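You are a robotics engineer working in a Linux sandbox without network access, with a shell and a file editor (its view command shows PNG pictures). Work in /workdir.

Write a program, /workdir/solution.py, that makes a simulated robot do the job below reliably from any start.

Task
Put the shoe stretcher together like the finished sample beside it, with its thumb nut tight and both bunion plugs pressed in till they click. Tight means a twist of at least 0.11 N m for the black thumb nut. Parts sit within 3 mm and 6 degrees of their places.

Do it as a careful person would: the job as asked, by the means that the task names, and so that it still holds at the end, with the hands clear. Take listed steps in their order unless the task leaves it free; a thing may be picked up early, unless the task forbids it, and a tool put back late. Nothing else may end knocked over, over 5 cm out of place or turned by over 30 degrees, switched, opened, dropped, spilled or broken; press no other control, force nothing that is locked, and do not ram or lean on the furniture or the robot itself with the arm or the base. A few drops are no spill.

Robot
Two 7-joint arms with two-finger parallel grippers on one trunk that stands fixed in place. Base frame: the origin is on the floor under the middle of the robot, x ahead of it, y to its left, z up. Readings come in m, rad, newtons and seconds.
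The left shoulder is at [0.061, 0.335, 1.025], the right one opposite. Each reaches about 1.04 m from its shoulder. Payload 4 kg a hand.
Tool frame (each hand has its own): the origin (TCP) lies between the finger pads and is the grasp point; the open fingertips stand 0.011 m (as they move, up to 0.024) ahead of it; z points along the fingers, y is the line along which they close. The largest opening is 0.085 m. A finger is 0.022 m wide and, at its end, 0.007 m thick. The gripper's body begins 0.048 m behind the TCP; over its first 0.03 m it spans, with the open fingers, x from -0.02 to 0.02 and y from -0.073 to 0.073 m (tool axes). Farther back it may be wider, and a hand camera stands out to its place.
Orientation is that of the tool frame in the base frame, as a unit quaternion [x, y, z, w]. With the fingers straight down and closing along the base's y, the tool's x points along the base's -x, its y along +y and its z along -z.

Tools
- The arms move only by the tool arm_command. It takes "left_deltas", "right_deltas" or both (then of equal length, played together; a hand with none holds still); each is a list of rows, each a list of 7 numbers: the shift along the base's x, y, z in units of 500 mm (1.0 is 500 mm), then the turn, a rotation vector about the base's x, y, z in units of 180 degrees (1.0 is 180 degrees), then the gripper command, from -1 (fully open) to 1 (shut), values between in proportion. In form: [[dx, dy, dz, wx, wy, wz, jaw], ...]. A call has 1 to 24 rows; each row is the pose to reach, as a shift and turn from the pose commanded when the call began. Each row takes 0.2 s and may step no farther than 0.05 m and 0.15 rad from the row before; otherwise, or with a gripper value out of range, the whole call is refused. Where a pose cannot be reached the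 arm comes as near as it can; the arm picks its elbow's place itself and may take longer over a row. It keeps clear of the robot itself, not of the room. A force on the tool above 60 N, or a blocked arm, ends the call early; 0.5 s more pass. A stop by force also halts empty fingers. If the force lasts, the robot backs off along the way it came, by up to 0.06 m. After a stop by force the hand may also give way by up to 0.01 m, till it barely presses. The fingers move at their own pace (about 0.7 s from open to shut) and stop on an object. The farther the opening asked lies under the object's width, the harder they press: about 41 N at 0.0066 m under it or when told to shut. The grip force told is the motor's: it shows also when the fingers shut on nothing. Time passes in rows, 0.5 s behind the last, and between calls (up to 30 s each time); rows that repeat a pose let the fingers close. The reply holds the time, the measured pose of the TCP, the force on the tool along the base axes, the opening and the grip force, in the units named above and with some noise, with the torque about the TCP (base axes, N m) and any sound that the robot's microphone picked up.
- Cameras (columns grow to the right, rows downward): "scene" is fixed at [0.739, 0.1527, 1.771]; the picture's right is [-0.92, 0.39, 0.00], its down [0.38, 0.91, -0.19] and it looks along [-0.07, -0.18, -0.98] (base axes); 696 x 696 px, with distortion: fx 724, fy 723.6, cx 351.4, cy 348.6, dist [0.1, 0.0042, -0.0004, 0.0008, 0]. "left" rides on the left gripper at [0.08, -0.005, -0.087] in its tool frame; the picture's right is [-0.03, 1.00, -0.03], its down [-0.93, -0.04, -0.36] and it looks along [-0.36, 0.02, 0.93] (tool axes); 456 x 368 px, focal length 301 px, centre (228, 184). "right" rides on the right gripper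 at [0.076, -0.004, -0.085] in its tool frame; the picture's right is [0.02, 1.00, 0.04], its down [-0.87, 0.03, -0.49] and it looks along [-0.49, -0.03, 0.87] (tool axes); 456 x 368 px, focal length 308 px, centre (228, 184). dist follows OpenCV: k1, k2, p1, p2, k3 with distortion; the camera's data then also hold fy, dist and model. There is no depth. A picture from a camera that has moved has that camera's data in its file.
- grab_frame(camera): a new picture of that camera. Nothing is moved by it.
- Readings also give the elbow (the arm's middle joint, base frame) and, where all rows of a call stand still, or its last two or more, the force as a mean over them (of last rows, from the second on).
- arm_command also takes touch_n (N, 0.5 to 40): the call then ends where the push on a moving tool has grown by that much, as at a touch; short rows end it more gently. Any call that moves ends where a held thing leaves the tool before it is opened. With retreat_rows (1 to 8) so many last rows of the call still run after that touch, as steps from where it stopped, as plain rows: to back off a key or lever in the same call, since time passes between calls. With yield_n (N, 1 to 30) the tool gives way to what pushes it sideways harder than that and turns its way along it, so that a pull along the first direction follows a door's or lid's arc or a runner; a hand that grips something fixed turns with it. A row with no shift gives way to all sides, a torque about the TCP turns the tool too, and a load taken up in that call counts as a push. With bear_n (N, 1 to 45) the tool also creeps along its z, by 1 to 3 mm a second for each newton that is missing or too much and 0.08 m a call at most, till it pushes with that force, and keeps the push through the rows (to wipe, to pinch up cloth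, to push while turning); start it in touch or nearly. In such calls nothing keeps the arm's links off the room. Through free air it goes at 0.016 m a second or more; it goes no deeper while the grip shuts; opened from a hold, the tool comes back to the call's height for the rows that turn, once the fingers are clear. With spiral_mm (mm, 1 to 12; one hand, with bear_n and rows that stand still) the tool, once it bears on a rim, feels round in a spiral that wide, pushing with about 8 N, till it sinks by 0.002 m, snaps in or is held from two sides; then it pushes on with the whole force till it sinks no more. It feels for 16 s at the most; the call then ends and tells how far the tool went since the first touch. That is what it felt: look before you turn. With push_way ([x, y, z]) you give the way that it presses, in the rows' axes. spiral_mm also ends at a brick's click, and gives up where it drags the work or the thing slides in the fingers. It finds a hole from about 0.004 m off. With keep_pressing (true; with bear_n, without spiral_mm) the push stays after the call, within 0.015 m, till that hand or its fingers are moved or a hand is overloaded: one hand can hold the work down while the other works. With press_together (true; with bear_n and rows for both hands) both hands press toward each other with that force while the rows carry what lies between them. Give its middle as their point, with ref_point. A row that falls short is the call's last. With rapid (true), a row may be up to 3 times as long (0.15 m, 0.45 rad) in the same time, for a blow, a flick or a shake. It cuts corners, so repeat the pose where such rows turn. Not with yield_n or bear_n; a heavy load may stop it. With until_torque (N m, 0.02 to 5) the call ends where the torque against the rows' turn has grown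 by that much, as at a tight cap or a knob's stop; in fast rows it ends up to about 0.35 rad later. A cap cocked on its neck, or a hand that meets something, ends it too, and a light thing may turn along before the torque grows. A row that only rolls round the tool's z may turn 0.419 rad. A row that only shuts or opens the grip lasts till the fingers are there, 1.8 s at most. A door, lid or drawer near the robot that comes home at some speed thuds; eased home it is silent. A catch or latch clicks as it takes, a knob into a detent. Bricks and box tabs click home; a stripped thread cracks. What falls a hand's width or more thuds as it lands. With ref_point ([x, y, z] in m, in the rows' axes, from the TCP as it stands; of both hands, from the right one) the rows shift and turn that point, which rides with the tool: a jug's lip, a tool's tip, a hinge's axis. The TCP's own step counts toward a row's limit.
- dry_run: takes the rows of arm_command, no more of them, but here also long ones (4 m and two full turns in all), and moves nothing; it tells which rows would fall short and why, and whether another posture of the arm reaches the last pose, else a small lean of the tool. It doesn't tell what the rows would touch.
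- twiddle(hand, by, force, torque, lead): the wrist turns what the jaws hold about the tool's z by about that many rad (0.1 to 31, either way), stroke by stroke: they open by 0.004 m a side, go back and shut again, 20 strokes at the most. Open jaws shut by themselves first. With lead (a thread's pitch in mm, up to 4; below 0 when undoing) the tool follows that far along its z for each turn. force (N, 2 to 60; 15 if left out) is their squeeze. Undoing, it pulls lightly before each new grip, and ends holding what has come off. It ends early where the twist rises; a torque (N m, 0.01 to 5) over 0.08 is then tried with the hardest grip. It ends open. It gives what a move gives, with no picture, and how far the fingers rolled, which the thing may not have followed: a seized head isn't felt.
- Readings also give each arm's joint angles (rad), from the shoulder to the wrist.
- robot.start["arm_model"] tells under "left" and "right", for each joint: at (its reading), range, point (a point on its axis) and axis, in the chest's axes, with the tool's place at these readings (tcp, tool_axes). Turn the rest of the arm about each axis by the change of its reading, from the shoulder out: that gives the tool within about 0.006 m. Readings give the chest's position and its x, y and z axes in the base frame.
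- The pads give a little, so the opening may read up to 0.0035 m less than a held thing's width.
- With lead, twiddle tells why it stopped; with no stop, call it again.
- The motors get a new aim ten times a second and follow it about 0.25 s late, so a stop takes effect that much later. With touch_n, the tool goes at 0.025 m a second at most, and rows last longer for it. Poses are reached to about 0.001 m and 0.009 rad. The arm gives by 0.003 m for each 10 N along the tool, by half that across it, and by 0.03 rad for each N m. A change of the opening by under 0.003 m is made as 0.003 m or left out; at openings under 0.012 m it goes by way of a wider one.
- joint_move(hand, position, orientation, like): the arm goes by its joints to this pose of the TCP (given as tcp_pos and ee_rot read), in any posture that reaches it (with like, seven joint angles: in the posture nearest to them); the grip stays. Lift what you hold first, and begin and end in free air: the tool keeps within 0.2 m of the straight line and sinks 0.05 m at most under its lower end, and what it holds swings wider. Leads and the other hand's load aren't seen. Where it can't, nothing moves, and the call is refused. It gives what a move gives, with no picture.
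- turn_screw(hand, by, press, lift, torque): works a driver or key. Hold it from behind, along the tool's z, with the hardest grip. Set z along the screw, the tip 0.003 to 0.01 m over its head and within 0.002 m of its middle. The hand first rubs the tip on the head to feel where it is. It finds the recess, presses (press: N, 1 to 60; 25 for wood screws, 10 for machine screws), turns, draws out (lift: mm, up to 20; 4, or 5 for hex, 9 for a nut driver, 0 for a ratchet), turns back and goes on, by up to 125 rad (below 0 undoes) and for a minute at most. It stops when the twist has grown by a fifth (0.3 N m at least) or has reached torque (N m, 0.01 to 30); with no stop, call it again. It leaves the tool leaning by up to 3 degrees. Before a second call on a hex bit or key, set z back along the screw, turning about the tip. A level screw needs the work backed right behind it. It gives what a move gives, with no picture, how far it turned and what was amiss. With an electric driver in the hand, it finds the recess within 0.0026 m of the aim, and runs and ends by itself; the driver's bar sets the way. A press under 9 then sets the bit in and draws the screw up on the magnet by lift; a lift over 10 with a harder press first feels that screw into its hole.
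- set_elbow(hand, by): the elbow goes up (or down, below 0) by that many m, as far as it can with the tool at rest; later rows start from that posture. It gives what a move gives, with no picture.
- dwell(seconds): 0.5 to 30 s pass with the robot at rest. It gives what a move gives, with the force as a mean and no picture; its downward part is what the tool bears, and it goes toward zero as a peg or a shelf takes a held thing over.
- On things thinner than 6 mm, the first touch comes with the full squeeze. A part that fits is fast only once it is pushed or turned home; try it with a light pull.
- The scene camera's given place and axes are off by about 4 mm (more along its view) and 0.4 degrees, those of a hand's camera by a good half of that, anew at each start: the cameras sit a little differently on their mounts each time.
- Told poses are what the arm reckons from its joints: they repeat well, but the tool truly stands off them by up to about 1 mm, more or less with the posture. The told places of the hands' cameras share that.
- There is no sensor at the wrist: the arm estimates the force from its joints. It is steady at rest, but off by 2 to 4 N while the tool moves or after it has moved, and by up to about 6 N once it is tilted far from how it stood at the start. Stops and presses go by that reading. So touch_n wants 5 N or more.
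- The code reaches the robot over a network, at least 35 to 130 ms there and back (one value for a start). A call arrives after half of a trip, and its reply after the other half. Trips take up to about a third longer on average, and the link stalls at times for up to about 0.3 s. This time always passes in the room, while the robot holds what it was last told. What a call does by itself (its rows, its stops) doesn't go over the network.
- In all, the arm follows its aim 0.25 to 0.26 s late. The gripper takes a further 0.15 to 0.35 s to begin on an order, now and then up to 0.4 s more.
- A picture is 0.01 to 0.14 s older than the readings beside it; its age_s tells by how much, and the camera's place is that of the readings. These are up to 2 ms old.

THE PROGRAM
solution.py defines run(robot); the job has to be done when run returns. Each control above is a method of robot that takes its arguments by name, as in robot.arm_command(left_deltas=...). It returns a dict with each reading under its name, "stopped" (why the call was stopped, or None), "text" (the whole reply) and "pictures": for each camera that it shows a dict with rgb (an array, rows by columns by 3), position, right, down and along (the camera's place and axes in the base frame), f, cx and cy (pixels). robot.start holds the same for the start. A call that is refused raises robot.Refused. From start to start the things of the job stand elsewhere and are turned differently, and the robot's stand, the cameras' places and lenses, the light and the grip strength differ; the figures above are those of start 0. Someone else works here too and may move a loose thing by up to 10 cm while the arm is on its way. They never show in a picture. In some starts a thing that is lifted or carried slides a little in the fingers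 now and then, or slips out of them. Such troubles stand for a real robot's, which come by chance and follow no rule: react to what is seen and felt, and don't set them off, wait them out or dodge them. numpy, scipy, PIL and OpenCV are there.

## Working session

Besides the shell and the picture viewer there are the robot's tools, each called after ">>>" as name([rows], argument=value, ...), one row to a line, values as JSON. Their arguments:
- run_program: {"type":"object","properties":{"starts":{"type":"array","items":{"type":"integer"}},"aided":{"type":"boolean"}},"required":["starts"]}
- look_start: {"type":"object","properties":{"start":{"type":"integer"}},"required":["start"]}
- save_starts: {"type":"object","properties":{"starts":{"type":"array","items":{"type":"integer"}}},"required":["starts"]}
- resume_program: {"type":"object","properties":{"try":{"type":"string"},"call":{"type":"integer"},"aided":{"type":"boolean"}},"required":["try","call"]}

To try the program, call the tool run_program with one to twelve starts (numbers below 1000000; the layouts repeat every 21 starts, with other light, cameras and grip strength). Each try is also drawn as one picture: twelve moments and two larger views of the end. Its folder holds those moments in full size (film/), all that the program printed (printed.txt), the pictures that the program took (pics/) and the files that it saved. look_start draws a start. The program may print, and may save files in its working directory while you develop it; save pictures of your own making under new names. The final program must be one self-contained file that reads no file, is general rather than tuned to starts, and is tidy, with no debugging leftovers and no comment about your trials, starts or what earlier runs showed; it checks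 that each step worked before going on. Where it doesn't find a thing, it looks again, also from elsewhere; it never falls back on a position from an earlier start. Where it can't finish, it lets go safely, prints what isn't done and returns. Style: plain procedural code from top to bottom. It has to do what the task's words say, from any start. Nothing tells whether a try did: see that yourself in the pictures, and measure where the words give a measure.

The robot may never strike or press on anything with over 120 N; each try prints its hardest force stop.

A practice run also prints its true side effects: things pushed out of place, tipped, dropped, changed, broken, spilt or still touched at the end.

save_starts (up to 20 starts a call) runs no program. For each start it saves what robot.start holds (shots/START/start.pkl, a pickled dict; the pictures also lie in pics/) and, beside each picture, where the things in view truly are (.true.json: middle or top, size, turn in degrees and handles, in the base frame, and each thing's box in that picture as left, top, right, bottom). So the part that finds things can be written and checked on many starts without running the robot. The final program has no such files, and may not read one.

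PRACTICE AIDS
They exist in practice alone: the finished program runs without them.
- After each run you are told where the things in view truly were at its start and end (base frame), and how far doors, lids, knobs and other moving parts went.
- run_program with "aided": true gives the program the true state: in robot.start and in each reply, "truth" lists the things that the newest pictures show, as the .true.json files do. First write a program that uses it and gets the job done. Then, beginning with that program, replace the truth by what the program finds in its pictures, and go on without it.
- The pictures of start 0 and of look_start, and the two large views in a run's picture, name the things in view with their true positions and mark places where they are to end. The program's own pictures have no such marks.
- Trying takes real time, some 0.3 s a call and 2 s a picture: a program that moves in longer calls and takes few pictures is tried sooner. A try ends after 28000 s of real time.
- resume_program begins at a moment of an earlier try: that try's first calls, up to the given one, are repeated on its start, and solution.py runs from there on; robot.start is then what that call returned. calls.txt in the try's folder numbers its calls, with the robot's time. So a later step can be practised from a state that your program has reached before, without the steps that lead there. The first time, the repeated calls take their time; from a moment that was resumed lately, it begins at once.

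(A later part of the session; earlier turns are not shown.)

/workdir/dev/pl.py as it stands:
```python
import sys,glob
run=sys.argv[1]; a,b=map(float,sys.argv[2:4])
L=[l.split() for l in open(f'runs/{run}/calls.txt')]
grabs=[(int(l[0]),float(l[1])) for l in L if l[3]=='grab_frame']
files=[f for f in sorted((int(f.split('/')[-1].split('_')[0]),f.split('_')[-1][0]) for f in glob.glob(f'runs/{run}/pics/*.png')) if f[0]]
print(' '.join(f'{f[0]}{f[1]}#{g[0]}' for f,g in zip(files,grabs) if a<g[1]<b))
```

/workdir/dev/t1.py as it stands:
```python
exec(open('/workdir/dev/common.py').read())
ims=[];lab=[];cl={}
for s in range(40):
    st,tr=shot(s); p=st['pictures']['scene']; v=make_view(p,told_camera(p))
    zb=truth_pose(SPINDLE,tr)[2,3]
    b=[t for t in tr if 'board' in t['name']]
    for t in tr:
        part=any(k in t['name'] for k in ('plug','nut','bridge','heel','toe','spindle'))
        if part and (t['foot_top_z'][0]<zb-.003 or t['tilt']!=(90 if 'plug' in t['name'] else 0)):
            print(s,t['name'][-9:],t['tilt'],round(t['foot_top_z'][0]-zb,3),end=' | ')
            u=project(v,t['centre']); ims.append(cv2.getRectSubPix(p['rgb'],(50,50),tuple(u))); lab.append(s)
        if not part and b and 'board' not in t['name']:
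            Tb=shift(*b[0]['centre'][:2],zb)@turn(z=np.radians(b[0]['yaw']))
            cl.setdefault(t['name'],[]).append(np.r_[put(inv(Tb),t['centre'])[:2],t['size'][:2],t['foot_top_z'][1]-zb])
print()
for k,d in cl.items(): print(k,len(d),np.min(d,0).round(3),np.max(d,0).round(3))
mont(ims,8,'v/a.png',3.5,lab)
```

```bash
cd /workdir && sed -n 330,480p src/70_work*; cat src/50_plan*
```

```text
def try_twist(hand):
    """Grips the nut and turns it on in small steps; tells whether it stood up to twice the twist that is asked."""
    play(hand, [tool(hand) @ turn(z=0.02 * k) for k in (1, 2, 3)])
    rest = reading(hand, 'ft_torque')[2]
    grip(hand, 0)
    for _ in range(18):
        play(hand, [tool(hand) @ turn(z=0.01 * k) for k in (1, 2)])
        twist = reading(hand, 'ft_torque')[2] - rest
        if twist > 2 * TIGHT:
            print(f'The {NUT} stands a twist of {twist:.2f} N m.')
            return True
    return False


def close_in_on_nut():
    """Sets one hand round the nut, and the other round the knob to keep the spindle from turning along. Gives both."""
    hand, helper = nut_and_knob_hands()
    if not workable(NUT):
        slide_spindle(NUT)
        raise Trouble(f'the {NUT} was out of reach')
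    cage, grasp = plan_cage()[1], stand_over(NUT, [hand], upright_grasps(SEAT[NUT] + 2 * UP, 24.7), None)[1]
    proud = max(nut_off_seat()[2, 3], 0)
    free_way_for(helper)
    open_wide(helper)
    sight_spindle(views_round(helper, shift(z=0.05) @ PLACE[SPINDLE] @ cage['T'], 0.03), NUT)
    grip(helper, cage['width'] + 0.012)
    move(helper, shift(z=0.05) @ PLACE[SPINDLE] @ cage['T'])
    if lower(helper, PLACE[SPINDLE] @ cage['T'], 8):
        raise Trouble('something is in the way at the knob')
    grip(helper, cage['width'] + 1.5 * MM)
    open_wide(hand)
    sight_spindle(views_round(hand, shift(z=proud + 0.03) @ PLACE[SPINDLE] @ grasp['T'], 0.025), NUT)
    goal = shift(z=proud) @ PLACE[SPINDLE] @ grasp['T']
    grip(hand, grasp['width'] + 0.011)
    settle(hand, shift(z=0.015) @ goal)
    if lower(hand, goal, 8):
        raise Trouble('something is in the way at the nut')
    return hand, helper


def run_nut_down():
    """Turns the nut till it stops; tells whether it is tight and down on the bridge plate."""
    hand, helper = close_in_on_nut()
    for _ in range(4):
        if 'stopped' in call('twiddle', hand=hand, by=31, lead=1.0, torque=0.3)['text']:
            break
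    tight = try_twist(hand)
    let_go(hand)
    let_go(helper)
    return sits(NUT, nut_off_seat(), 2.3 * MM) and tight


def square_bridge(turned):
    """Eases the nut, and turns the bridge plate back by that angle."""
    hand, helper = close_in_on_nut()
    call('twiddle', hand=hand, by=-2, lead=-1.0, force=40, torque=0.6)
    let_go(hand)
    let_go(helper)
    set_built([part for part in STATE['built'] if part != BRIDGE])
    ends = [pinch(SEAT[BRIDGE] + 3 * UP, yaw, pitch, 44, 0) for yaw in (0, PI) for pitch in (0, 0.3, -0.3)]
    pinch_in_place(BRIDGE, ends, turned)
    set_built(STATE['built'] + [BRIDGE])


def tighten_nut():
    """Tightens the nut, and sets the bridge plate straight again if it has turned along; tells whether both are right."""
    if NUT not in STATE['built'] and not fit_part(NUT):
        return False
    set_built([*TOES, HEEL, BRIDGE, NUT])
    refresh()
    for allowed in (0.065, 0.08, 0.095):
        if not run_nut_down():
            return False
        turned = bridge_angle()
        if abs(turned) < allowed:
            return True
        print(f'The {BRIDGE} stands {np.degrees(abs(turned)):.0f} degrees askew.')
        square_bridge(turned)
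    return False


# ---------------------------------------------------------------- the job

def check_heel():
    """The heel only stands astride the rod, so it is looked at again when all else is done, and put right if need be."""
    if HEEL in STATE['built']:
        refresh()
        set_built([part for part in STATE['built'] if part != HEEL])
        PLACE[HEEL] = PLACE[SPINDLE] @ seat(HEEL)
    return fit_part(HEEL)


def set_aside(hand):
    """Lays the held part on a free spot, if it can on its usual face."""
    name, hold = HELD[hand]
    origin = STATE['taken at'] @ hold
    carry = plan_stopover(name, usual_face(name), origin, as_held(hand)) or plan_stopover(name, origin, origin, as_held(hand))
    lay_down(hand, carry[2] if carry else origin)


def clear_hands():
    """Sets down what the hands still hold, and takes them out of the work."""
    for hand in sorted(SIDE, key=lambda hand: -tool(hand)[2, 3]):
        for attempt in range(3):
            try:
                if hand in HELD and HELD[hand][0] != SPINDLE:
                    if attempt == 0:
                        set_aside(hand)
                    else:
                        lower(hand, shift(z=PLACE[BOARD][2, 3] - tool(hand)[2, 3]) @ tool(hand), 6)
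                if hand in HELD or reading(hand, 'finger_force') > 5:
                    let_go(hand)
                park(hand)
                break
            except Trouble as trouble:
                print(f'clearing the {hand} hand: {trouble}')


def do_step(step):
    """Works at one step of the job till it is done; tells whether it is."""
    for _ in range(16):
        try:
            if step == 'survey':
                size_up()
                return True
            if fit_part(step) if step in SEAT else tighten_nut() if step == 'tightening' else check_heel():
                return True
        except Trouble as trouble:
            print(f'{step}: {trouble}')
            STATE['measured'].discard(SPINDLE)
            clear_hands()
    return False


def run(robot):
    STATE.update({'robot': robot, 'readings': dict(robot.start), 'opening': dict.fromkeys(SIDE, FULL_OPENING), 'mount': {},
                  'told mount': {}, 'built': [], 'measured': set(), 'tumbled': set(), 'last seen': {}, 'not at': {},
                  'failed grasps': [], 'bare ends': set(), 'clicked': False})
    HELD.clear()
    steps = ['survey', *TOES, HEEL, BRIDGE, NUT, 'tightening']
    while steps and do_step(steps[0]):
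        steps.pop(0)
    steps += [step for step in (*PLUGS, 'check of the heel') if steps or not do_step(step)]
    clear_hands()
    print('Not done: ' + ', '.join(steps) if steps else 'The shoe stretcher is put together.')

# ---------------------------------------------------------------- keeping clear of things

RELIEF_CORNER, RELIEF_CELLS = np.array([0.3, -0.75]), (1500, 800)     # a cell is a millimetre wide
BERTH = 8 * MM


def make_relief(without=()):
    """Two maps of the heights on the table: a close one for the fingers, one with a berth for all else."""
    unknown = 0 if SAMPLE in PLACE else 0.08
    heights = np.full(RELIEF_CELLS, ground(np.zeros(3)) + unknown, np.float32)
    # Other things may stand behind the board, and at those ends of the table that have not been seen bare.
    beyond = [solid(prism(np.add(rounded(700, 100, 1), (0, 360)), 0, 100), 1)]
    beyond += [solid(prism(np.add(rounded(100, 150, 1), (560 * end, 150)), 0, 200), 1) for end in {1, -1} - STATE['bare ends']]
    for piece in shapes_of(set(PLACE) - set(without)) + moved(beyond, PLACE[BOARD]):
        if 'planes' in piece:
            cells = (piece['v'][:, :2] - RELIEF_CORNER) / MM
            low, high = np.maximum(cells.min(0).astype(int), 0), np.maximum(cells.max(0).astype(int) + 2, 0)
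            window = heights[low[1]:high[1], low[0]:high[0]]
            if window.size:
                under = np.zeros(window.shape, np.float32)
                paint(under, cells - low)
                rows, columns = np.nonzero(under)
                roof = piece['planes'][piece['planes'][:, 2] > 0.3]
                tops = -(((np.c_[columns, rows] + low) * MM + RELIEF_CORNER) @ roof[:, :2].T + roof[:, 3]) / roof[:, 2]
                window[rows, columns] = np.maximum(window[rows, columns], tops.min(1))
    return np.array([cv2.dilate(heights, np.ones((3, 3))), cv2.dilate(heights, np.ones((15, 15))) + BERTH])


def heights_under(relief, layer, points):
    cells = np.clip((points[..., 1::-1] - RELIEF_CORNER[::-1]) / MM + 0.5, 0, np.subtract(RELIEF_CELLS, 1)).astype(int)
    return relief[layer, cells[..., 0], cells[..., 1]]


def fill(boxes, gap):
    """Points that fill boxes, which are given in mm by their ranges in x, y and z."""
    return MM * np.array([point for box in boxes for point in itertools.product(
        *(np.linspace(low, high, int(abs(high - low) / gap) + 2) for low, high in box))])


@functools.lru_cache(None)
def hand_points(width, opening):
    """Points of a hand that shuts from an opening onto a width (mm), and the map that each one goes by."""
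    tip, half = tip_lead(width * MM) / MM, opening / 2
    pad = [((-x, x), (width / 2, half + 6.6), (tip - back, tip - front))
           for x, back, front in ((11, 37, 4.5), (9.5, 2, 1.4), (6.3, 1, 0))]
    finger = fill(pad + [((-7.5, 7.5), (half + 10, half + 13.5), (tip - 44, tip - 6))], 4)
    wide = half / 4 + 65
    body = fill([((-14, 14), (-half - 30, half + 30), (tip - 60, tip - 48)), ((-20, 20), (-wide, wide), (-85, -60)),
                 ((-38, 38), (-38, 38), (-340, -90)), ((-57, 100), (-28, 28), (-120, -83)),
                 ((-40, 75), (-55, 55), (-160, -138))], 15)
    return np.vstack([finger, finger * [1, -1, 1], body]), np.repeat([0, 1], [2 * len(finger), len(body)])


def bulk(name):
    """Points all over a thing."""
    v = corners(name)
    points, hull = fill([zip(v.min(0) / MM, v.max(0) / MM)], 10), ConvexHull(v).equations
    return np.vstack([v, points[np.max(points @ hull[:, :3].T + hull[:, 3], 1) < MM]])


def safe_levels(hand, poses, relief, opening=0.0):
    """For each pose, the height from which the hand, also opened that far, and its load are well clear of everything."""
    width = float(reading(hand, 'gripper_width'))
    points = hand_points(round(width / MM), round(max(width, opening) / MM))[0]
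    if hand in HELD:
        points = np.vstack([points, put(HELD[hand][1], bulk(HELD[hand][0]))])
    return np.array([T[2, 3] + 6 * MM + np.max(heights_under(relief, 1, put(T, points)) - put(T, points)[:, 2]) for T in poses])


def travel(hand, goal):
    """Goes to the goal, or as near over it as is safe. A load is carried low; an empty hand passes over everything."""
    now, relief = tool(hand), make_relief()
    goal = shift(z=max(safe_levels(hand, [goal], relief)[0] - goal[2, 3], 0)) @ goal
    path = [now] + line_to(hand, goal, 0.02 if hand in HELD else 0.035, 4)
    levels = maximum_filter1d(safe_levels(hand, path, relief), 13)[::4]
    if (hand not in HELD or SPINDLE not in PLACE) and norm((goal - now)[:2, 3]) > 0.1:
        levels = np.maximum(levels, PLACE[BOARD][2, 3] + 0.11)
    rows = np.arange(len(levels))
    levels = np.max(levels - 0.012 * np.abs(rows - rows[:, None]), 1)
    path = [shift(z=max(level - T[2, 3], 0)) @ T for T, level in zip(path[::4], levels)]
    if apart(path[0], now) > 2 * MM:
        move(hand, path[0], 0.02)
    follow(hand, path[1:])
    if apart(path[-1], goal) > 2 * MM:
        move(hand, goal, 0.012)


# ---------------------------------------------------------------- choosing grasps

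def pinch(point, yaw, pitch, width, cost, roll=0.0):
    """A grasp from above whose pads reach down to that point (mm)."""
    T = shift(*np.multiply(point, STATE['size'] * MM)) @ shift(z=(4.9 + width / 2 * abs(roll)) * MM) @ turn(z=yaw) @ DOWN
    width *= STATE['size'] * MM
    T = T @ turn(y=pitch) @ turn(x=roll) @ shift(6 * MM * np.sign(pitch), 0, 4.9 * MM - tip_lead(width))
    return dict(T=T, width=width + abs(roll) * 0.012, cost=cost + abs(pitch) + 8 * abs(roll), square=roll == 0)


def plug_grasps():
    """Grasps of a plug's head from all round."""
    size = STATE['size'] * MM
    # The tool's pitch from the dome, and how far the head's middle is from the pad's middle line and from its tip (mm).
    holds = [(0, 0, 3.5), (0.4, 3, 3), (2.35, 0, 3.5), (-2.35, 0, 3.5), (2.35, -4, 6), (2.35, 4, 6), (-2.35, -4, 6), (-2.35, 4, 6)]
    for lean, offset, side in itertools.product((0.42, 0.34, 0.26, 0, -0.35), (6, 4, 2, 0, -6), (1, -1)):
        depth = 4.87 + (7.75 * size / MM - 5.8 - 6.1 * abs(np.sin(lean)) - offset * np.sin(lean)) / np.cos(lean)
        holds += [(side * (PI / 2 - lean), side * offset, depth)] * int(depth > 2.9)
    grasps = []
    for pitch, offset, depth in holds:
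        T = shift(z=4.5 * size) @ DOWN @ turn(y=pitch) @ shift(offset * MM, 0, depth * MM - tip_lead(15 * size))
        grasps.append(dict(T=T, width=15.5 * size, cost=1 - 0.15 * depth, square=True))
    return grasps


def turning_grasps(centre, widths, yaws):
    """Slanting grasps from four sides, with which a block can be turned from one face onto another."""
    grasps = [(k, pinch((0, 0, -7), yaw, 0.8, widths[k % 2], 1)) for k, yaw in itertools.product(range(4), yaws)]
    return [dict(grasp, T=shift(*np.multiply(centre, STATE['size'] * MM)) @ turn(x=k * PI / 2) @ grasp['T']) for k, grasp in grasps]


def edge_grasps(width):
    """Slanting grasps with which a flat part that stands on its edge can be laid flat."""
    return [pinch((5 * pitch, 0, 1.5), 0, pitch, width, 1.5) for pitch in (0.8, -0.8)]


def rod_grasps():
    """Grasps of the spindle's round rod that keep the hand off the rest of the work."""
    grasps, points = [], hand_points(12, 20)[0]
    for x, roll, yaw, pitch in itertools.product((-48, -70, -124, -171), (0, 0.3, -0.3, 0.6, -0.6), (0, PI), (0, 0.4, -0.4)):
        grasp = pinch((0, 0, -9.5), yaw, pitch, 7, 2 * abs(roll) + abs(x + 60) / 100)
        grasp['T'] = shift(*np.multiply((x, 0, KNOB[2]), STATE['size'] * MM)) @ turn(x=roll) @ grasp['T']
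        low = np.insert(put(grasp['T'], points[points[:, 2] > -0.09]), 3, 1, 1)
        if all((low @ piece['planes'].T).max(1).min() > MM for piece in SHAPE[SPINDLE] if 'planes' in piece):
            grasps.append(grasp)
    return grasps


def rough_grasps(name):
    """Grasps from above that take a thing just as it lies."""
    grasps, T = [], PLACE[name]
    holds = [(0, 0), (6, 0), (-6, 0), (0, 0.6), (0, -0.6), (0, -1)]
    for yaw, (offset, pitch) in itertools.product(heading(T) + np.arange(24) * PI / 12, holds):
        frame = inv(T) @ shift(*middle(name, T)) @ turn(z=yaw) @ DOWN @ turn(y=pitch)
        across = put(inv(frame), corners(name))[:, 1]
        width = np.ptp(across)
        if width < (0.05 if name in TOES else 0.066):
            grasps.append(dict(T=frame @ shift(offset * MM, across.min() + width / 2, (6 - 3 * abs(pitch)) * MM - tip_lead(width)),
                               width=width, cost=abs(offset) / 6 + 3 * abs(pitch) + 100 * width, square=False))
    return grasps


def grasps_of(name):
    """Ways to take a thing: the tool's pose in its frame, its width there, a cost, and whether the hold is square."""
    halves, pitches, each = (0, PI), (0, 0.3, -0.3, 0.55, -0.55), itertools.product
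    if name in TOES:
        return [pinch((x, 10 * TOES[name][0], z), yaw, pitch, 37, abs(x + 8) / 25 + z / 40, roll)
                for (x, z), yaw, pitch, roll in each(((-8, 6), (-8, 15), (-28, 8), (10, 5), (6, 11)), halves, pitches,
                                                     (0, 0.25, -0.25, 0.45, -0.45)) if z + 37 * abs(roll) < toe_top(x) - 7
                ] + turning_grasps((-46, 6 * TOES[name][0], 18), (34.5, 40), (0,))
< truncated lines 306-327 >
...dth = grasps[column]['width']
            points, layers = hand_points(round(width / MM), round((width + spare) / MM))
            points = put(tools[row, column], points)
            if np.any(points[:, 2] < heights_under(relief, layers, points) + 0.3 * MM):
                costs[row, column] = np.inf
    return costs


def symmetries(name):
    count = 24 if name in PLUGS + (NUT,) else 2 if name == BRIDGE else 1
    return np.array([turn(z=a) for a in np.arange(count) * 2 * PI / count])


def upside_down(name):
    """The turn that puts a flat part's other face on top."""
    return shift(z=corners(name)[:, 2].max()) @ turn(x=PI)


def setbacks(poses, grasps):
    """How often the fingers have come down in vain about where they would for each grasp (columns) and pose (rows)."""
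    tools = poses[:, None] @ np.reshape([grasp['T'] for grasp in grasps], (-1, 4, 4))
    return sum((norm((tools - T) @ [0, 0, 0.02, 1], axis=-1) < 5 * MM) & (np.abs(tools[..., 1] @ T[:, 1]) > 0.95)
               for T in STATE['failed grasps'])


def ways_to_take(hand, name, grasps):
    """Those of the grasps that are open to the hand where the thing lies, each with its pose and the opening to come with."""
    T, relief = PLACE[name], make_relief([name])
    hover = put(T, SHAPE[name][0]['v'])[:, 2].min() - heights_under(relief, 0, middle(name, T))
    relief += hover if abs(hover) < 4 * MM else 0
    poses, ways = T @ symmetries(name), {}
    if name in (BRIDGE, NUT) and tilt(T) > 1:
        poses = np.vstack([poses, poses @ upside_down(name)])
    roomy, failed = np.array([cv2.dilate(relief[0], np.ones((7, 7))), relief[1]]), setbacks(poses, grasps)
    # The opening to spare, its cost, and after how many setbacks it is given up.
    openings = (7 * MM, 1.2, 3), (12 * MM, 0.4, 2), (18 * MM, 0, 1)
    for (spare, extra, patience), (heights, risk) in itertools.product(openings, ((roomy, 0), (relief, 1))):
        costs = grasp_costs(hand, poses, grasps, heights, spare + 2 * MM) + extra + risk
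        costs += np.where(failed < patience, 2 * failed, np.inf)
        for k, cost in enumerate(costs.min(0)):
            if cost < ways.get(k, {'cost': np.inf})['cost']:
                ways[k] = dict(grasps[k], pose=poses[costs[:, k].argmin()], opening=grasps[k]['width'] + spare, cost=cost)
    return list(ways.values())


def seats(name):
    """The poses on the spindle in which a part may be let go."""
    return shift(z=LET_GO[name] * MM) @ seat(name) @ symmetries(name)


def best_carry(ways, poses, relief, spare=4 * MM):
    """The cheapest (hand, grasp, pose) that brings a thing to one of the poses, or None."""
    best, least = None, np.inf
    for hand, grasps in ways.items():
        costs = grasp_costs(hand, poses, grasps, relief, spare)
        if costs.min(initial=np.inf) < least:
            row, column = np.unravel_index(costs.argmin(), costs.shape)
            best, least = (hand, grasps[column], poses[row]), costs.min()
    return best


def least_costs(ways, poses):
    """For each pose of a thing, the cost of the cheapest of these grasps, by the arms' reach alone."""
    return np.min([grasp_costs(hand, poses, grasps).min(1, initial=np.inf) for hand, grasps in ways.items()], 0)


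def square(grasps):
    return [grasp for grasp in grasps if grasp['square']]


def ways_to_seat(hand, name):
    """The grasps with which the hand could put the part on the spindle."""
    grasps = square(grasps_of(name))
    costs = grasp_costs(hand, PLACE[SPINDLE] @ seats(name), grasps, make_relief([name])).min(0)
    return [dict(grasp, cost=cost) for grasp, cost in zip(grasps, costs) if np.isfinite(cost)]


def footprint(points, margin):
    """Points that cover the ground under these, and a margin round it."""
    hull = ConvexHull(points[:, :2]).equations
    cover = grid(0.3, 0.3, 6 * MM).reshape(-1, 3)
    return cover[np.max(cover[:, :2] @ hull[:, :2].T + hull[:, 2], 1) < margin]


def on_board(points, border):
    return np.all(np.abs(put(inv(PLACE[BOARD]), points))[:, :2] < corners(BOARD).max(0)[:2] - border)


def is_free(points, relief):
    return heights_under(relief, 1, points).max() < PLACE[BOARD][2, 3] + BERTH + 2 * MM


def gap(points, others):
    """How far two sets of points lie apart, as seen from above."""
    return norm(np.reshape(points, (-1, 1, 3))[..., :2] - np.reshape(others, (-1, 3))[:, :2], axis=2).min(initial=np.inf)


def taken_up_by(name):
    return put(PLACE[name], bulk(name))


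def loose_parts():
    return [part for part in SEAT if part in PLACE and not over_seat(part)]


def usual_face(name):
    return turn(y=PI / 2 if name in PLUGS else 0)


def off_the_ground(ways, poses):
    """Those of the grasps that keep the hand above z = 0 with the thing at one of the poses."""
    def lowest(grasp):
        points = hand_points(round(grasp['width'] / MM), round(grasp['width'] / MM) + 4)[0]
        return max(put(T @ grasp['T'], points)[:, 2].min() for T in poses)
    return {hand: [grasp for grasp in grasps if lowest(grasp) > 0.3 * MM] for hand, grasps in ways.items()}


def useful(name, ways, face):
    """Those of the grasps that can take the part from that face, or lay it on it."""
    return off_the_ground(ways, resting(name, face) @ symmetries(name)[::12])


def righting_steps(name):
    """The faces over which a tumbled block is turned upright, the last step first, each with the face that comes next."""
    if name == HEEL:
        return [(turn(y=PI / 2), turn()), (turn(x=PI / 2), turn(y=PI / 2)), (turn(x=-PI / 2), turn(y=PI / 2))]
    return [(turn(y=-PI / 2), turn())] if name in TOES else []


def plan_stopover(name, face, near, ways, onward=None, room=()):
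    """(hand, grasp, pose) that lays a part, turned so, on a free spot of the board where an onward grasp can take it.

    The spot is well clear of the points in room.
    """
    lying = resting(name, face)
    relief, under = make_relief([name]), footprint(put(lying, corners(name)), 10 * MM)
    spots = np.array([PLACE[BOARD] @ shift(*point) for point in grid(0.33, 0.13, 0.025).reshape(-1, 3)])
    spots = spots[[gap(T[:3, 3], room) > 0.04 + norm(under, axis=1).max() for T in spots]]
    spots = (spots[:, None] @ [turn(z=a) for a in np.arange(12) * PI / 6]).reshape(-1, 4, 4)
    border, rolls = 0.025 if name in PLUGS else 0, symmetries(name)[::12]
    poses = [T @ lying @ roll for T in spots if on_board(put(T, under), border) and is_free(put(T, under), relief) for roll in rolls]
    costs = least_costs(off_the_ground(ways, shift(z=2 * MM) @ lying @ rolls), poses) + [4 * apart(T, near) for T in poses]
    if onward:
        costs += least_costs(off_the_ground(onward, lying @ rolls), poses).reshape(-1, len(rolls)).min(1).repeat(len(rolls))
    for k in np.argsort(costs)[:min(np.isfinite(costs).sum(), 600)]:
        carry = best_carry(ways, [shift(z=2 * MM) @ poses[k]], relief)
        if carry and (not onward or best_carry(onward, poses[k] @ rolls, relief, 24 * MM)):
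            return carry[:2] + (poses[k],)
    return None


def plan_carry(name):
    """The next carry (hand, grasp, pose) that brings a loose part nearer to its seat, or None, and whether it ends there."""
    now, onward = PLACE[name], {hand: ways_to_seat(hand, name) for hand in SIDE}
    ways = {hand: ways_to_take(hand, name, grasps_of(name)) for hand in SIDE}
    direct = best_carry({hand: square(ways[hand]) for hand in SIDE}, PLACE[SPINDLE] @ seats(name), make_relief([name]))
    if direct:
        return direct, True
    usual, any_way = usual_face(name), dict.fromkeys(SIDE, square(grasps_of(name)))
    carry = plan_stopover(name, usual, now, ways, onward)
    if abs(tilt(now) - tilt(usual)) > 0.3:
        carry = carry or plan_stopover(name, usual, now, ways, any_way)
        for face, next_face in righting_steps(name):
            carry = carry or plan_stopover(name, face, now, ways, useful(name, any_way, next_face))
    if not carry:
        ways = {hand: ways_to_take(hand, name, rough_grasps(name)) for hand in SIDE}
        faces = [usual] + [face for face, _ in righting_steps(name)]
        for further in (onward, *(useful(name, any_way, face) for face in faces), any_way):
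            carry = carry or plan_stopover(name, now, now, ways, further)
    return carry, False


def plan_clearing(name, room):
    """(hand, grasp, pose) that takes a loose part away from those points, or None."""
    now, onward = PLACE[name], dict.fromkeys(SIDE, square(grasps_of(name)))
    ways = {hand: ways_to_take(hand, name, grasps_of(name) + rough_grasps(name)) for hand in SIDE}
    return plan_stopover(name, usual_face(name), now, ways, onward, room) or plan_stopover(name, now, now, ways, onward, room)


def upright_grasps(point, width, lean=0.0):
    """Poses of a hand that stands straight over a point of the spindle, or leans that far, with its fingertips there."""
    return [pinch(np.subtract(point, 6 * np.sign(pitch) * (turn(z=yaw) @ DOWN)[:3, 0]), yaw, pitch, width, 2 * abs(np.sign(pitch)))
            for yaw, pitch in itertools.product(np.arange(12) * PI / 6, {0, lean, -lean})]


def knob_grasps():
    """Poses of a hand that stands round the knob and leans away from the nut."""
    width = 38.2 * STATE['size'] * MM
    knob = shift(*np.multiply(KNOB, STATE['size'] * MM))
    return [dict(T=knob @ turn(x=roll) @ turn(y=-lean) @ turn(z=yaw) @ DOWN @ shift(z=8 * MM - tip_lead(width)),
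                 width=width, cost=4 * abs(roll) + 2 * abs(lean - 0.5))
            for roll, lean, yaw in itertools.product((0, 0.2, -0.2), (0.3, 0.5, 0.7), (0, PI))]


def nut_and_knob_hands():
    return ('right', 'left') if PLACE[SPINDLE][1, 0] < 0 else ('left', 'right')


def plan_cage():
    """(hand, grasp, pose) with which the knob is held while the nut is turned."""
    return best_carry({nut_and_knob_hands()[1]: knob_grasps()}, [PLACE[SPINDLE]], make_relief([SPINDLE]), 0.014)


def reach_costs(name, poses, relief):
    """For each pose of the spindle, how hard it is to reach that part's seat; endless where the seat is not over bare board."""
    level = [grasp for grasp in square(grasps_of(name)) if grasp['T'][2, 2] < -0.8]
    if name in PLUGS:
        costs = least_costs(dict.fromkeys(SIDE, upright_grasps(SEAT[name] + 30 * UP, 0)), poses)
    elif name == NUT:
        hand, helper = nut_and_knob_hands()
        costs = least_costs({hand: upright_grasps(SEAT[NUT] + 15 * UP, 25)}, poses) + least_costs({helper: knob_grasps()}, poses)
    else:
        costs = least_costs(dict.fromkeys(SIDE, level), poses @ seat(name))
    under = footprint(corners(name), 4 * MM)
    bare = [on_board(home[None, :3, 3], 6 * MM) and heights_under(relief, 0, put(home, under)).max() < home[2, 3] + 3 * MM
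            for home in poses @ seat(name)]
    return np.where(bare, costs, np.inf)


def workable(name):
    """Whether that part can be put on, pressed home or tightened with the spindle where it lies."""
    if not np.isfinite(reach_costs(name, PLACE[SPINDLE][None], make_relief([name, SPINDLE]))[0]) or name == NUT and not plan_cage():
        return False
    if name in STATE['built']:
        return True
    return any(useful(name, {hand: ways_to_seat(hand, name) for hand in SIDE}, usual_face(name)).values())


def places_for_spindle(name, ways, relief, final):
    """Ways to shift the spindle and swing it about its knob, each as a row of poses, the most promising for that part first."""
    pivot, steps = shift(KNOB[0] * STATE['size'] * MM), np.arange(-11, 12)
    offsets = 2.2 * MM * steps * np.abs(steps)
    moves = np.array(list(itertools.product(offsets[3:-3], offsets, (0, 0.1, -0.1, 0.2, -0.2, 0.33, -0.33, 0.5, -0.5))))
    poses = np.array([shift(x, y) @ PLACE[SPINDLE] @ pivot @ turn(z=a) @ inv(pivot) for x, y, a in moves])
    costs = least_costs(ways, poses) + norm(moves * [4, 4, 1], axis=1)
    costs += reach_costs(name, poses, relief) if final else 8 * np.abs((poses + poses @ pivot)[:, 1, 3])
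    costs += np.where(norm(poses[:, :3, 3] - PLACE[SPINDLE][:3, 3], axis=1) < 0.015, np.inf, 0)
    costs += sum(np.minimum(reach_costs(part, poses, relief), 3) for part in SEAT if part not in STATE['built'])
    finished, outline = footprint(corners(SAMPLE), 7 * MM)[::3], ConvexHull(corners(SAMPLE)[:, :2]).equations
    costs += [8 * np.mean(np.abs(heights_under(relief, 1, put(T, finished)) - BERTH - PLACE[BOARD][2, 3]) > 3 * MM) for T in poses]
    for part in loose_parts():
        points = inv(poses) @ PLACE[part] @ np.insert(corners(part)[::5], 3, 1, 1).T
        gaps = (outline @ points[:, [0, 1, 3]]).max(1).min(1)
        costs += 6 * np.exp(-gaps / 0.02) if part == name else 1.5 * np.exp(-np.maximum(gaps, 0) / 0.02)
    now = PLACE[SPINDLE] @ pivot
    for k in np.argsort(costs)[:np.isfinite(costs).sum()]:
        if on_board((poses[k] @ pivot)[None, :3, 3], 5 * MM) or not moves[k, :2].any():
            yield costs[k], [shift(x, y) @ now @ turn(z=a) @ inv(pivot) for x, y, a in np.linspace(0, 1, 21)[:, None] * moves[k]]


def plan_slide(name, final=True):
    """(hand, grasp, poses) that get the spindle to where that part, and if possible all the rest, can be worked on.

    It is slid through these poses. Only a bare spindle that is hemmed in is lifted; then there is a single pose.
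    A move that is not final only gets it more room, nearer to the middle between the arms.
    """
    now, relief = PLACE[SPINDLE], make_relief([SPINDLE])
    ways = {hand: ways_to_take(hand, SPINDLE, grasps_of(SPINDLE)) for hand in SIDE}
    body = np.vstack([np.linspace(a, b, int(norm(b - a) / (5 * MM)) + 1, endpoint=False)
                      for piece in SHAPE[SPINDLE] for a, b in zip(piece['a'], piece['b'])])
    lift, worth_sliding = None, np.inf
    for cost, stages in places_for_spindle(name, ways, relief, final):
        if cost > worth_sliding:
            break
        overlap = [np.max(heights_under(relief, 0, put(T, body)) - put(T, body)[:, 2]) for T in stages]
        plan = None
        if max(overlap) < max(overlap[0], 3 * MM) + MM:
            for hand, grasps in ways.items():
                worst = grasp_costs(hand, stages[::2], grasps, relief).max(0)
                plan = (hand, grasps[worst.argmin()], stages) if np.isfinite(worst).any() else plan
        carry = not (plan or lift or STATE['built']) and overlap[-1] < 3 * MM and best_carry(ways, stages[-1:], relief)
        PLACE[SPINDLE] = stages[-1]
        works = (plan or carry) and (not final or workable(name))
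        PLACE[SPINDLE] = now
        if works and plan:
            return plan
        if works:
            lift, worth_sliding = carry[:2] + (stages[-1:],), cost + 3
    return lift


def room_for_slide(name):
    """The points that the spindle would pass over on such a move, if no loose part were in its way."""
    loose = {part: PLACE.pop(part) for part in loose_parts()}
    plan = plan_slide(name) or plan_slide(name, final=False)
    PLACE.update(loose)
    return [put(T, corners(SAMPLE)[::10]) for T in plan[2][::2]] if plan else []
```

```bash
cd /workdir && cat src/10_base.py src/40_arm.py; cat runs/064_start800017/printed.txt | head -80; echo ------; cat runs/064_start800014/printed.txt | head -60
```

```text
"""Puts a shoe stretcher together: toe blocks, heel, bridge plate, thumb nut and two bunion plugs."""
import functools
import itertools

import cv2
import numpy as np
from numpy.linalg import inv, norm
from scipy.interpolate import PchipInterpolator
from scipy.ndimage import maximum_filter1d
from scipy.spatial import ConvexHull
from scipy.spatial.transform import Rotation

MM = 0.001
PI = np.pi
UP = np.array([0.0, 0.0, 1.0])
DOWN = np.diag([-1.0, 1.0, -1.0, 1.0])      # fingers straight down, camera toward the robot
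SIDE = {'left': 1, 'right': -1}
UPPER_ARM, FOREARM, WRIST_TO_TCP = 0.4208, 0.3143, 0.3095
FULL_OPENING = 0.085
TIGHT = 0.11    # N m

STATE = {}      # the robot, its last readings, the cameras' mounts, the parts' size and what is built
SHAPE = {}      # name -> the convex pieces and hole rims of that thing, in its own frame
PLACE = {}      # name -> the pose of that thing in the base frame, as last seen
HELD = {}       # hand -> the name of the part in it and that part's pose in the tool frame


class Trouble(Exception):
    """A step did not work."""


# ---------------------------------------------------------------- poses (4 x 4 matrices)

def unit(v):
    return np.asarray(v, float) / (norm(v, axis=-1, keepdims=True) + 1e-12)


def wrap(angle):
    return (angle + PI) % (2 * PI) - PI


def shift(x=0.0, y=0.0, z=0.0):
    T = np.eye(4)
    T[:3, 3] = x, y, z
    return T


def turn(x=0.0, y=0.0, z=0.0):
    T = np.eye(4)
    T[:3, :3] = cv2.Rodrigues(np.array([x, y, z], float))[0]
    return T


def at(T, point):
    """The pose T, moved to that point."""
    return shift(*(point - T[:3, 3])) @ T


def put(T, points):
    return np.asarray(points) @ T[:3, :3].T + T[:3, 3]


def rotvec(T):
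    return Rotation.from_matrix(T[:3, :3]).as_rotvec()


def between(a, b):
    """The shortest turn from direction a to direction b, as a rotation vector."""
    c = np.array([a[1] * b[2] - a[2] * b[1], a[2] * b[0] - a[0] * b[2], a[0] * b[1] - a[1] * b[0]])
    return unit(c) * np.arctan2(norm(c), np.dot(a, b))


def heading(T):
    return np.arctan2(T[1, 0], T[0, 0])


def apart(A, B):
    return norm(A[:3, 3] - B[:3, 3])


def tilt(T):
    return np.arccos(np.clip(T[2, 2], -1, 1))


# ---------------------------------------------------------------- the arms

def call(control, **arguments):
    """Runs one of the robot's controls and keeps its readings."""
    robot = STATE['robot']
    try:
        reply = getattr(robot, control)(**arguments)
    except robot.Refused as refusal:
        raise Trouble(f'the robot refused {control}: {refusal}')
    STATE['readings'].update(reply)
    STATE['clicked'] |= 'heard: snap' in reply['text'] or 'heard: click' in reply['text']
    for hand in list(HELD):
        if 'left the tool' in str(reply.get('stopped')) or reading(hand, 'gripper_width') < STATE['opening'][hand] + 2 * MM:
            name, hold = HELD.pop(hand)
            STATE['last seen'][name] = tool(hand) @ hold
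            PLACE[name] = STATE['last seen'][name]
            if not over_seat(name):
                del PLACE[name]
            STATE['tumbled'].add(name)
            raise Trouble(f'the {name} has slipped out of the {hand} hand')
    return reply


def reading(hand, what):
    return np.array(STATE['readings'][f'{hand}_{what}'])


def tool(hand):
    T = shift(*reading(hand, 'tcp_pos'))
    T[:3, :3] = Rotation.from_quat(reading(hand, 'ee_rot')).as_matrix()
    return T


def shoulder(hand):
    return np.array([0.06, 0.33 * SIDE[hand], 1.025])


def posture(hand, T):
    """The arm's stretch and its wrist's bend and roll at tool poses, with the elbow up and outward."""
    x, y, z, tcp = (T[..., :3, k] for k in range(4))
    wrist = tcp - WRIST_TO_TCP * z - shoulder(hand)
    stretch, way = norm(wrist, axis=-1, keepdims=True), unit(wrist)
    along = np.minimum((UPPER_ARM ** 2 - FOREARM ** 2 + stretch ** 2) / (2 * stretch), UPPER_ARM)
    outward = 0.825 * unit(UP - way * way[..., 2:]) + 0.565 * SIDE[hand] * unit(np.cross(UP, way))
    forearm = unit(wrist - along * way - np.sqrt(UPPER_ARM ** 2 - along ** 2) * outward)
    hinge = np.cross(z, forearm)
    return (stretch[..., 0], np.arctan2(norm(hinge, axis=-1), np.sum(forearm * z, -1)),
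            SIDE[hand] * np.arctan2(np.sum(hinge * x, -1), np.sum(hinge * y, -1)))


def strain(hand, T, limit=1.0):
    """How near the arm is to its limits at tool poses; endless where it cannot reach them."""
    stretch, bend, roll = posture(hand, T)
    use = np.abs([(stretch - 0.53) / 0.184, (bend - 1.18) / 0.75, roll / 2.65])
    return np.where(use.max(0) < limit, np.sum(use ** 6, 0), np.inf)


def lean_and_yaw(T):
    lean = between(-UP, T[:3, 2])
    return lean, heading(turn(*-lean) @ T @ DOWN)


def play(hand, poses, **options):
    """One call of arm_command through these poses."""
    now = tool(hand)
    jaw = float(np.clip(1 - 2 * STATE['opening'][hand] / FULL_OPENING, -1, 1))
    rows = [np.r_[(T[:3, 3] - now[:3, 3]) / 0.5, rotvec(T @ inv(now)) / PI, jaw].tolist() for T in poses]
    return call('arm_command', **{hand + '_deltas': rows}, **options)


def line_to(hand, goal, step, split=1):
    """Poses on the straight line to the goal, turning the way round that the wrist allows."""
    now = tool(hand)
    (lean, yaw), (end_lean, end_yaw) = lean_and_yaw(now), lean_and_yaw(goal)
    spin = wrap(end_yaw - yaw)
    if abs(spin) > 0.5:
        wanted = -SIDE[hand] * (posture(hand, goal)[2] - reading(hand, 'joint angles')[6])
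        spin = wanted + wrap(spin - wanted)
    count = split * (int(max(apart(goal, now) / step, (abs(spin) + norm(end_lean - lean)) / 0.13)) + 1)
    return [shift(*(now[:3, 3] + t * (goal - now)[:3, 3])) @ turn(*(lean + t * (end_lean - lean)))
            @ turn(z=yaw + t * spin) @ DOWN for t in np.arange(1, count + 1) / count]


def follow(hand, poses):
    """Moves through free air; raises Trouble where the tool does not get there."""
    for first in range(0, max(len(poses) - 1, 1), 22):
        rows = poses[first:first + 23]
        reply = play(hand, rows + rows[-1:])
        if reply['stopped']:
            raise Trouble(f'the {hand} arm was stopped: {reply["stopped"]}')
        if apart(tool(hand), rows[-1]) > 0.012 or norm(rotvec(rows[-1] @ inv(tool(hand)))) > 0.06:
            raise Trouble(f'the {hand} arm fell short')


def move(hand, goal, step=0.03):
    follow(hand, line_to(hand, goal, step))


def lower(hand, goal, force):
    """Moves slowly to the goal or to a touch; tells whether it touched."""
    rest = reading(hand, 'ft_force')[2]
    while True:
        poses = line_to(hand, goal, 4 * MM if apart(tool(hand), goal) > 0.04 else 2 * MM)
        stopped = play(hand, poses[:24], touch_n=force)['stopped']
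        if stopped or len(poses) <= 24:
            return bool(stopped) or reading(hand, 'ft_force')[2] - rest > force


def settle(hand, goal):
    """Moves to a nearby pose and takes up what is left of the error."""
    for _ in range(4):
        move(hand, goal, 0.01)
        if apart(tool(hand), goal) < 0.3 * MM and norm(rotvec(goal @ inv(tool(hand)))) < 0.005:
            break


def grip(hand, opening):
    """Drives the fingers to that opening and gives the opening at which they came to rest."""
    STATE['opening'][hand] = opening
    for _ in range(4):
        before = reading(hand, 'gripper_width')
        play(hand, [tool(hand)] * 3)
        width = float(reading(hand, 'gripper_width'))
        if abs(width - opening) < 3.5 * MM or abs(width - before) < MM:
            break
    return width


def picture_at_rest(hand):
    """A picture is a little older than the place that it tells, so the hand first has to come to rest."""
    call('dwell', seconds=0.5)
    return call('grab_frame', camera=hand)['pictures'][hand]


def calibrate(hand):
    """Finds where the hand's camera really sits, by the open fingers that it sees."""
    pictures = STATE['robot'].start['pictures'][hand], picture_at_rest(hand)
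    told = inv(tool(hand)) @ told_camera(pictures[1])
    views, fingers = [make_view(picture, told) for picture in pictures], finger_shape(reading(hand, 'gripper_width'))
    starts = [shift(*point) for point in itertools.product(np.arange(-6, 7, 3) * MM, repeat=3)]
    error, share, _ = best_fit(views, fingers, starts, [3 * MM] * 3 + [0.003] * 3, (6, 4, 2, 1, 1), told)
    STATE['mount'][hand] = inv(error) @ told if share > 0.5 else told
    STATE['told mount'][hand] = told


def look(hand):
    """A new view from a hand's camera."""
    picture = picture_at_rest(hand)
    T = told_camera(picture) @ inv(STATE['told mount'][hand])
    width = reading(hand, 'gripper_width')
    fingers = moved(finger_shape(width) + knuckle_shape(width), T)
    load = moved(SHAPE[HELD[hand][0]], T @ HELD[hand][1]) if hand in HELD else []
    return dict(make_view(picture, T @ STATE['mount'][hand]), tool=T, fingers=fingers, cover=fingers + load)


long toe block: the spindle has been moved
clearing the right hand: something is in the way under the long toe block
long toe block: the long toe block has slipped out of the right hand
long toe block: the fingers missed the long toe block and shut to 28.4 mm
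long toe block: the fingers missed the long toe block and shut to 28.4 mm
long toe block: the fingers missed the long toe block and shut to 36.0 mm
long toe block: the fingers missed the long toe block and shut to 34.4 mm
long toe block: the fingers missed the long toe block and shut to 35.2 mm
long toe block: there is no room to fit the long toe block
long toe block: the fingers missed the long toe block and shut to 34.8 mm
long toe block: the fingers missed the long toe block and shut to 34.8 mm
long toe block: the fingers missed the long toe block and shut to 34.4 mm
long toe block: the fingers missed the long toe block and shut to 34.4 mm
long toe block: the fingers missed the long toe block and shut to 34.4 mm
Not done: long toe block, short toe block, heel block, bridge plate, thumb nut, tightening, first plug, second plug, check of the heel
------
long toe block: the long toe block has slipped out of the right hand
long toe block: the long toe block has slipped out of the right hand
long toe block: the spindle is not where it seemed to be
long toe block: the spindle is nowhere to be seen
long toe block: the spindle is not where it seemed to be
long toe block: the spindle is nowhere to be seen
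long toe block: the spindle is not where it seemed to be
long toe block: the spindle is nowhere to be seen
long toe block: the spindle is not where it seemed to be
long toe block: the spindle is nowhere to be seen
long toe block: the spindle is not where it seemed to be
long toe block: the spindle is nowhere to be seen
long toe block: the spindle is not where it seemed to be
long toe block: the spindle is nowhere to be seen
Not done: long toe block, short toe block, heel block, bridge plate, thumb nut, tightening, first plug, second plug, check of the heel
```

```bash
cd /workdir && cat dev/common.py dev/mkres.py dev/ed.py mk.sh; ls runs/064_start800014 runs/064_start800017; ls -t dev/*.py /tmp/*.py | head -12
```

```text
import sys,json,pickle,time,glob; sys.path[:0]=['/workdir/dev']
exec(''.join(open(f).read() for f in sorted(glob.glob('/workdir/src/*.py')))+open('/workdir/dev/hook.py').read())
print=builtins.print
from mont import mont
def shot(s):
    st=pickle.load(open(f'/workdir/shots/{s}/start.pkl','rb')); T={}
    for c in ('scene','left','right'):
        for t in json.load(open(f'/workdir/shots/{s}/pics/000_{c}.true.json'))['things']: T[(t['name'],tuple(t['centre']))]=t
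    return st,list(T.values())
from PIL import Image
def load_state(run, n=None):
    f = sorted(glob.glob(f'/workdir/runs/{run}/state*.pkl'))[0] if n is None else f'/workdir/runs/{run}/state{n:04d}.pkl'
    S, P, H = pickle.load(open(f, 'rb')); STATE.update({'tumbled':set(),'failed grasps':[],'bare ends':set(),'clicked':False,**S}); PLACE.clear(); HELD.clear(); HELD.update(H)
    make_shapes(S['size']); set_built(S['built']); PLACE.update(P)
def pic(run, n, width=0.085):
    f = glob.glob(f'/workdir/runs/{run}/pics/{n:03d}_*.png')[0]; hand = f[:-4].split('_')[-1]
    p = {k: np.array(v) if isinstance(v, list) else v for k, v in json.load(open(f[:-4] + '.json')).items()}; p['rgb'] = np.array(Image.open(f).convert('RGB'))
    if hand == 'scene': return make_view(p, STATE['scene error'] @ told_camera(p))
    T = told_camera(p) @ inv(STATE['told mount'][hand]); fingers = moved(finger_shape(width) + knuckle_shape(width), T)
    return dict(make_view(p, T @ STATE['mount'][hand]), tool=T, fingers=fingers, cover=fingers)
import re
def pics_between(run, a, b):
    grabs = [int(l.split()[0]) for l in open(f'/workdir/runs/{run}/calls.txt') if 'grab_frame' in l]
    files = [int(f.split('/')[-1].split('_')[0]) for f in glob.glob(f'/workdir/runs/{run}/pics/*.png')]
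    return [f for c, f in zip(grabs, sorted(n for n in files if n)) if a < c <= b]
def state_before(run, c):
    load_state(run, max(n for n in (int(f[-8:-4]) for f in glob.glob(f'/workdir/runs/{run}/state*.pkl')) if n <= c))
def mounts_from(s):
    st = pickle.load(open(f'/workdir/shots/{s}/start.pkl', 'rb')); STATE['readings'] = st
    class R: start = st
    STATE['robot'] = R; g = globals(); keep = g['call']; g['call'] = lambda c, **a: st
    for hand in SIDE: calibrate(hand)
    g['call'] = keep
def replay(run):
    """Feeds a run's recorded pictures, in order, to the looking functions; does the survey."""
    g = globals(); start = int(run.split('start')[1])
    STATE.update({'opening': dict.fromkeys(SIDE, FULL_OPENING), 'mount': {}, 'told mount': {}, 'built': [], 'measured': set(), 'tumbled': set(), 'last seen': {}, 'not at': {}, 'failed grasps': [], 'bare ends': set(), 'clicked': False})
    mounts_from(start)
    files = sorted((int(f.split('/')[-1].split('_')[0]), f[:-4].split('_')[-1]) for f in glob.glob(f'/workdir/runs/{run}/pics/*.png'))
    Q = g['QUEUE'] = [f for f in files if f[0]][2:]
    def nxt(scene):
        n, cam = Q.pop(0); assert (cam == 'scene') == scene, (n, cam); g['LAST'] = n; return pic(run, n)
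    g.update(park=lambda h: None, calibrate=lambda h: None, travel=lambda *a: None, nearer_hand=lambda p: 'right', vantage=lambda *a: None,
             scene_view=lambda: nxt(True), look=lambda h: nxt(False), views_round=lambda *a: [nxt(False) for _ in range(3)])
    size_up()
def skip_to(n):
    while QUEUE[0][0] < n: QUEUE.pop(0)
import sys,base64
run,n,extra,steps=sys.argv[1:5]
b=base64.b64encode(open(f'/workdir/runs/{run}/state{int(n):04d}.pkl','rb').read()).decode()
open('/tmp/res2.py','w').write(f'''
import base64
def _run(robot):
    S, P, H = pickle.loads(base64.b64decode("{b}"))
    STATE.update(S); STATE.update(robot=robot, readings=dict(robot.start)); PLACE.clear(); HELD.clear()
    make_shapes(S['size']); PLACE.update(P); set_built(S['built'] + {extra})
    STATE['measured'].discard(SPINDLE)
    print([do_step(s) for s in {steps}]); clear_hands()
''')
import sys
def sub(f,*pairs):
    import glob
    f=glob.glob(f'/workdir/src/{f}*')[0] if f[0].isdigit() else f
    s=open(f).read()
    for a,b in zip(pairs[::2],pairs[1::2]):
        if isinstance(a,tuple):
            i=s.index(a[0]); j=s.index(a[1],i+1) if a[1] else len(s); s=s[:i]+b+s[j:]
        else:
            assert s.count(a)==1,(s.count(a),a); s=s.replace(a,b)
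    open(f,'w').write(s)
#!/bin/bash
# mk.sh            -> final program;  mk.sh FILES -> program with dev files appended
cd /workdir; cat src/*.py "$@" > solution.py; python3 -m py_compile solution.py
runs/064_start800014:
calls.txt
film
film.png
pics
printed.txt
solution.py
state0145.pkl

runs/064_start800017:
calls.txt
film
film.png
pics
printed.txt
solution.py
state0022.pkl
state0110.pkl
/tmp/t1.py
/tmp/t4.py
dev/pl.py
/tmp/fallback.py
dev/mc2.py
/tmp/res2.py
/tmp/t3.py
/tmp/t2.py
/tmp/x1.py
/tmp/e1.py
/tmp/old.py
/tmp/cases.py
```

```bash
cd /workdir && cat /tmp/t1.py; echo -----; cat /tmp/t4.py; python3 dev/pl.py 064_start800014 0 2000 | head -90
```

```text
exec(open('dev/common.py').read())
def save(run,n): pickle.dump(({k: v for k, v in STATE.items() if k not in ('robot', 'readings')}, PLACE, HELD), open(f'runs/{run}/state{n:04d}.pkl', 'wb'))
N='long toe block'
run='064_start800017'
replay(run); save(run,22)
STATE['tumbled'].add(N); STATE['last seen'][N]=PLACE.pop(N)
skip_to(131); find()
PLACE[SPINDLE]=search(pic(run,142),SPINDLE,[])[0][1]
vs=inspect(SPINDLE); vb=inspect(N)
print({k:show(v) for k,v in PLACE.items()})
save(run,110)
(hand,g,pose),direct=plan_carry(N); print(hand,show(g['T']),g['width'],g['square'],show(pose),direct)
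T=g['pose']@g['T']
ims=[overlay(v,[(SHAPE[N],PLACE[N]),(SHAPE[SPINDLE],PLACE[SPINDLE]),(finger_shape(g['width']),T)]) for v in (pic(run,160),)]
load_state('064_start800014',145)
ims.append(overlay(pic('064_start800014',22),[(SHAPE[SPINDLE],PLACE[SPINDLE])]))
mont(ims,2,'/workdir/v/a.png',0.8)
-----
import glob,re,numpy as np
first=[];bad=[];rel=[]
for f in sorted(glob.glob('runs/*/dev.txt')):
    run=f.split('/')[1]
    if int(run[:3])<27: continue
    L=open(f).read().split('\n')
    if not any('size_up' in l for l in L[:5]): continue
    last=None;ref=None
    for l in L:
        m=re.search(r'measure\(spindle\).*share ([\d.]+)',l)
        if m: last=float(m[1])
        if 'inspect ->' in l and last is not None:
            if 'RAISED' in l: bad.append((run[4:],ref,last))
            elif ref is None: ref=last; first.append(last)
            else: rel.append(last/ref)
            last=None
        if 'inspect(' in l: last=None
        m=re.search(r'sight_spindle\((.*?)\) -> RAISED share ([\d.]+)',l)
        if m: bad.append((run[4:],ref,m[1][:5],float(m[2])))
print(len(first),np.sort(first)[:15],np.median(first)); print(np.sort(rel)[:8].round(2)); print(bad)
3l#3 9r#7 10s#8 11s#9 15r#12 18r#15 22r#18 25s#20 26s#21 30l#24 33s#26 34s#27 37r#30 41r#33 44r#36 49r#40 52r#43 56r#46 71r#58 76s#62 81r#66 84r#69 87r#72 91r#75 94r#78 97r#81 101r#84 104r#87 107r#90 129s#108 133r#112 136r#115 140r#118 147l#124 150l#127 153l#130 172s#146 175r#149 178r#152 181r#155 186r#159 190r#163 194r#167 207r#179 214s#185 218r#189 221r#192 224r#195 227s#197 230r#200 235l#205 239l#208 242l#211 246r#215 249r#218 253r#221 257l#225 261r#229 264r#232 268r#235 270s#237 273r#240 276r#243 279r#246 281s#248 284r#251 288l#255 291l#258 294l#261 299r#265 302r#268 305r#271 309l#275 314r#279 317r#282 320r#285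 322s#287 325r#290 328r#293 331r#296 333s#298 336r#301 340l#305 343l#308 346l#311 351r#315 354r#318 357r#321 361l#325 365r#329 368r#332 372r#335 374s#337 377r#340 380r#343 383r#346 385s#348 388r#351 392l#355 395l#358 398l#361 402r#365 406r#368 409r#371 413l#375 417r#379 420r#382 423r#385 425s#387 428r#390 431r#393 434r#396 436s#398 439r#401 443l#405 446l#408 449l#411 453r#415 456r#418 460r#421 464l#425 468r#429 471r#432 474r#435 476s#437 479r#440 482r#443 485r#446 487s#448 490r#451 494l#455 497l#458 500l#461 504r#465 507r#468 510r#471 515l#475 519r#479 522r#482 525r#485
```

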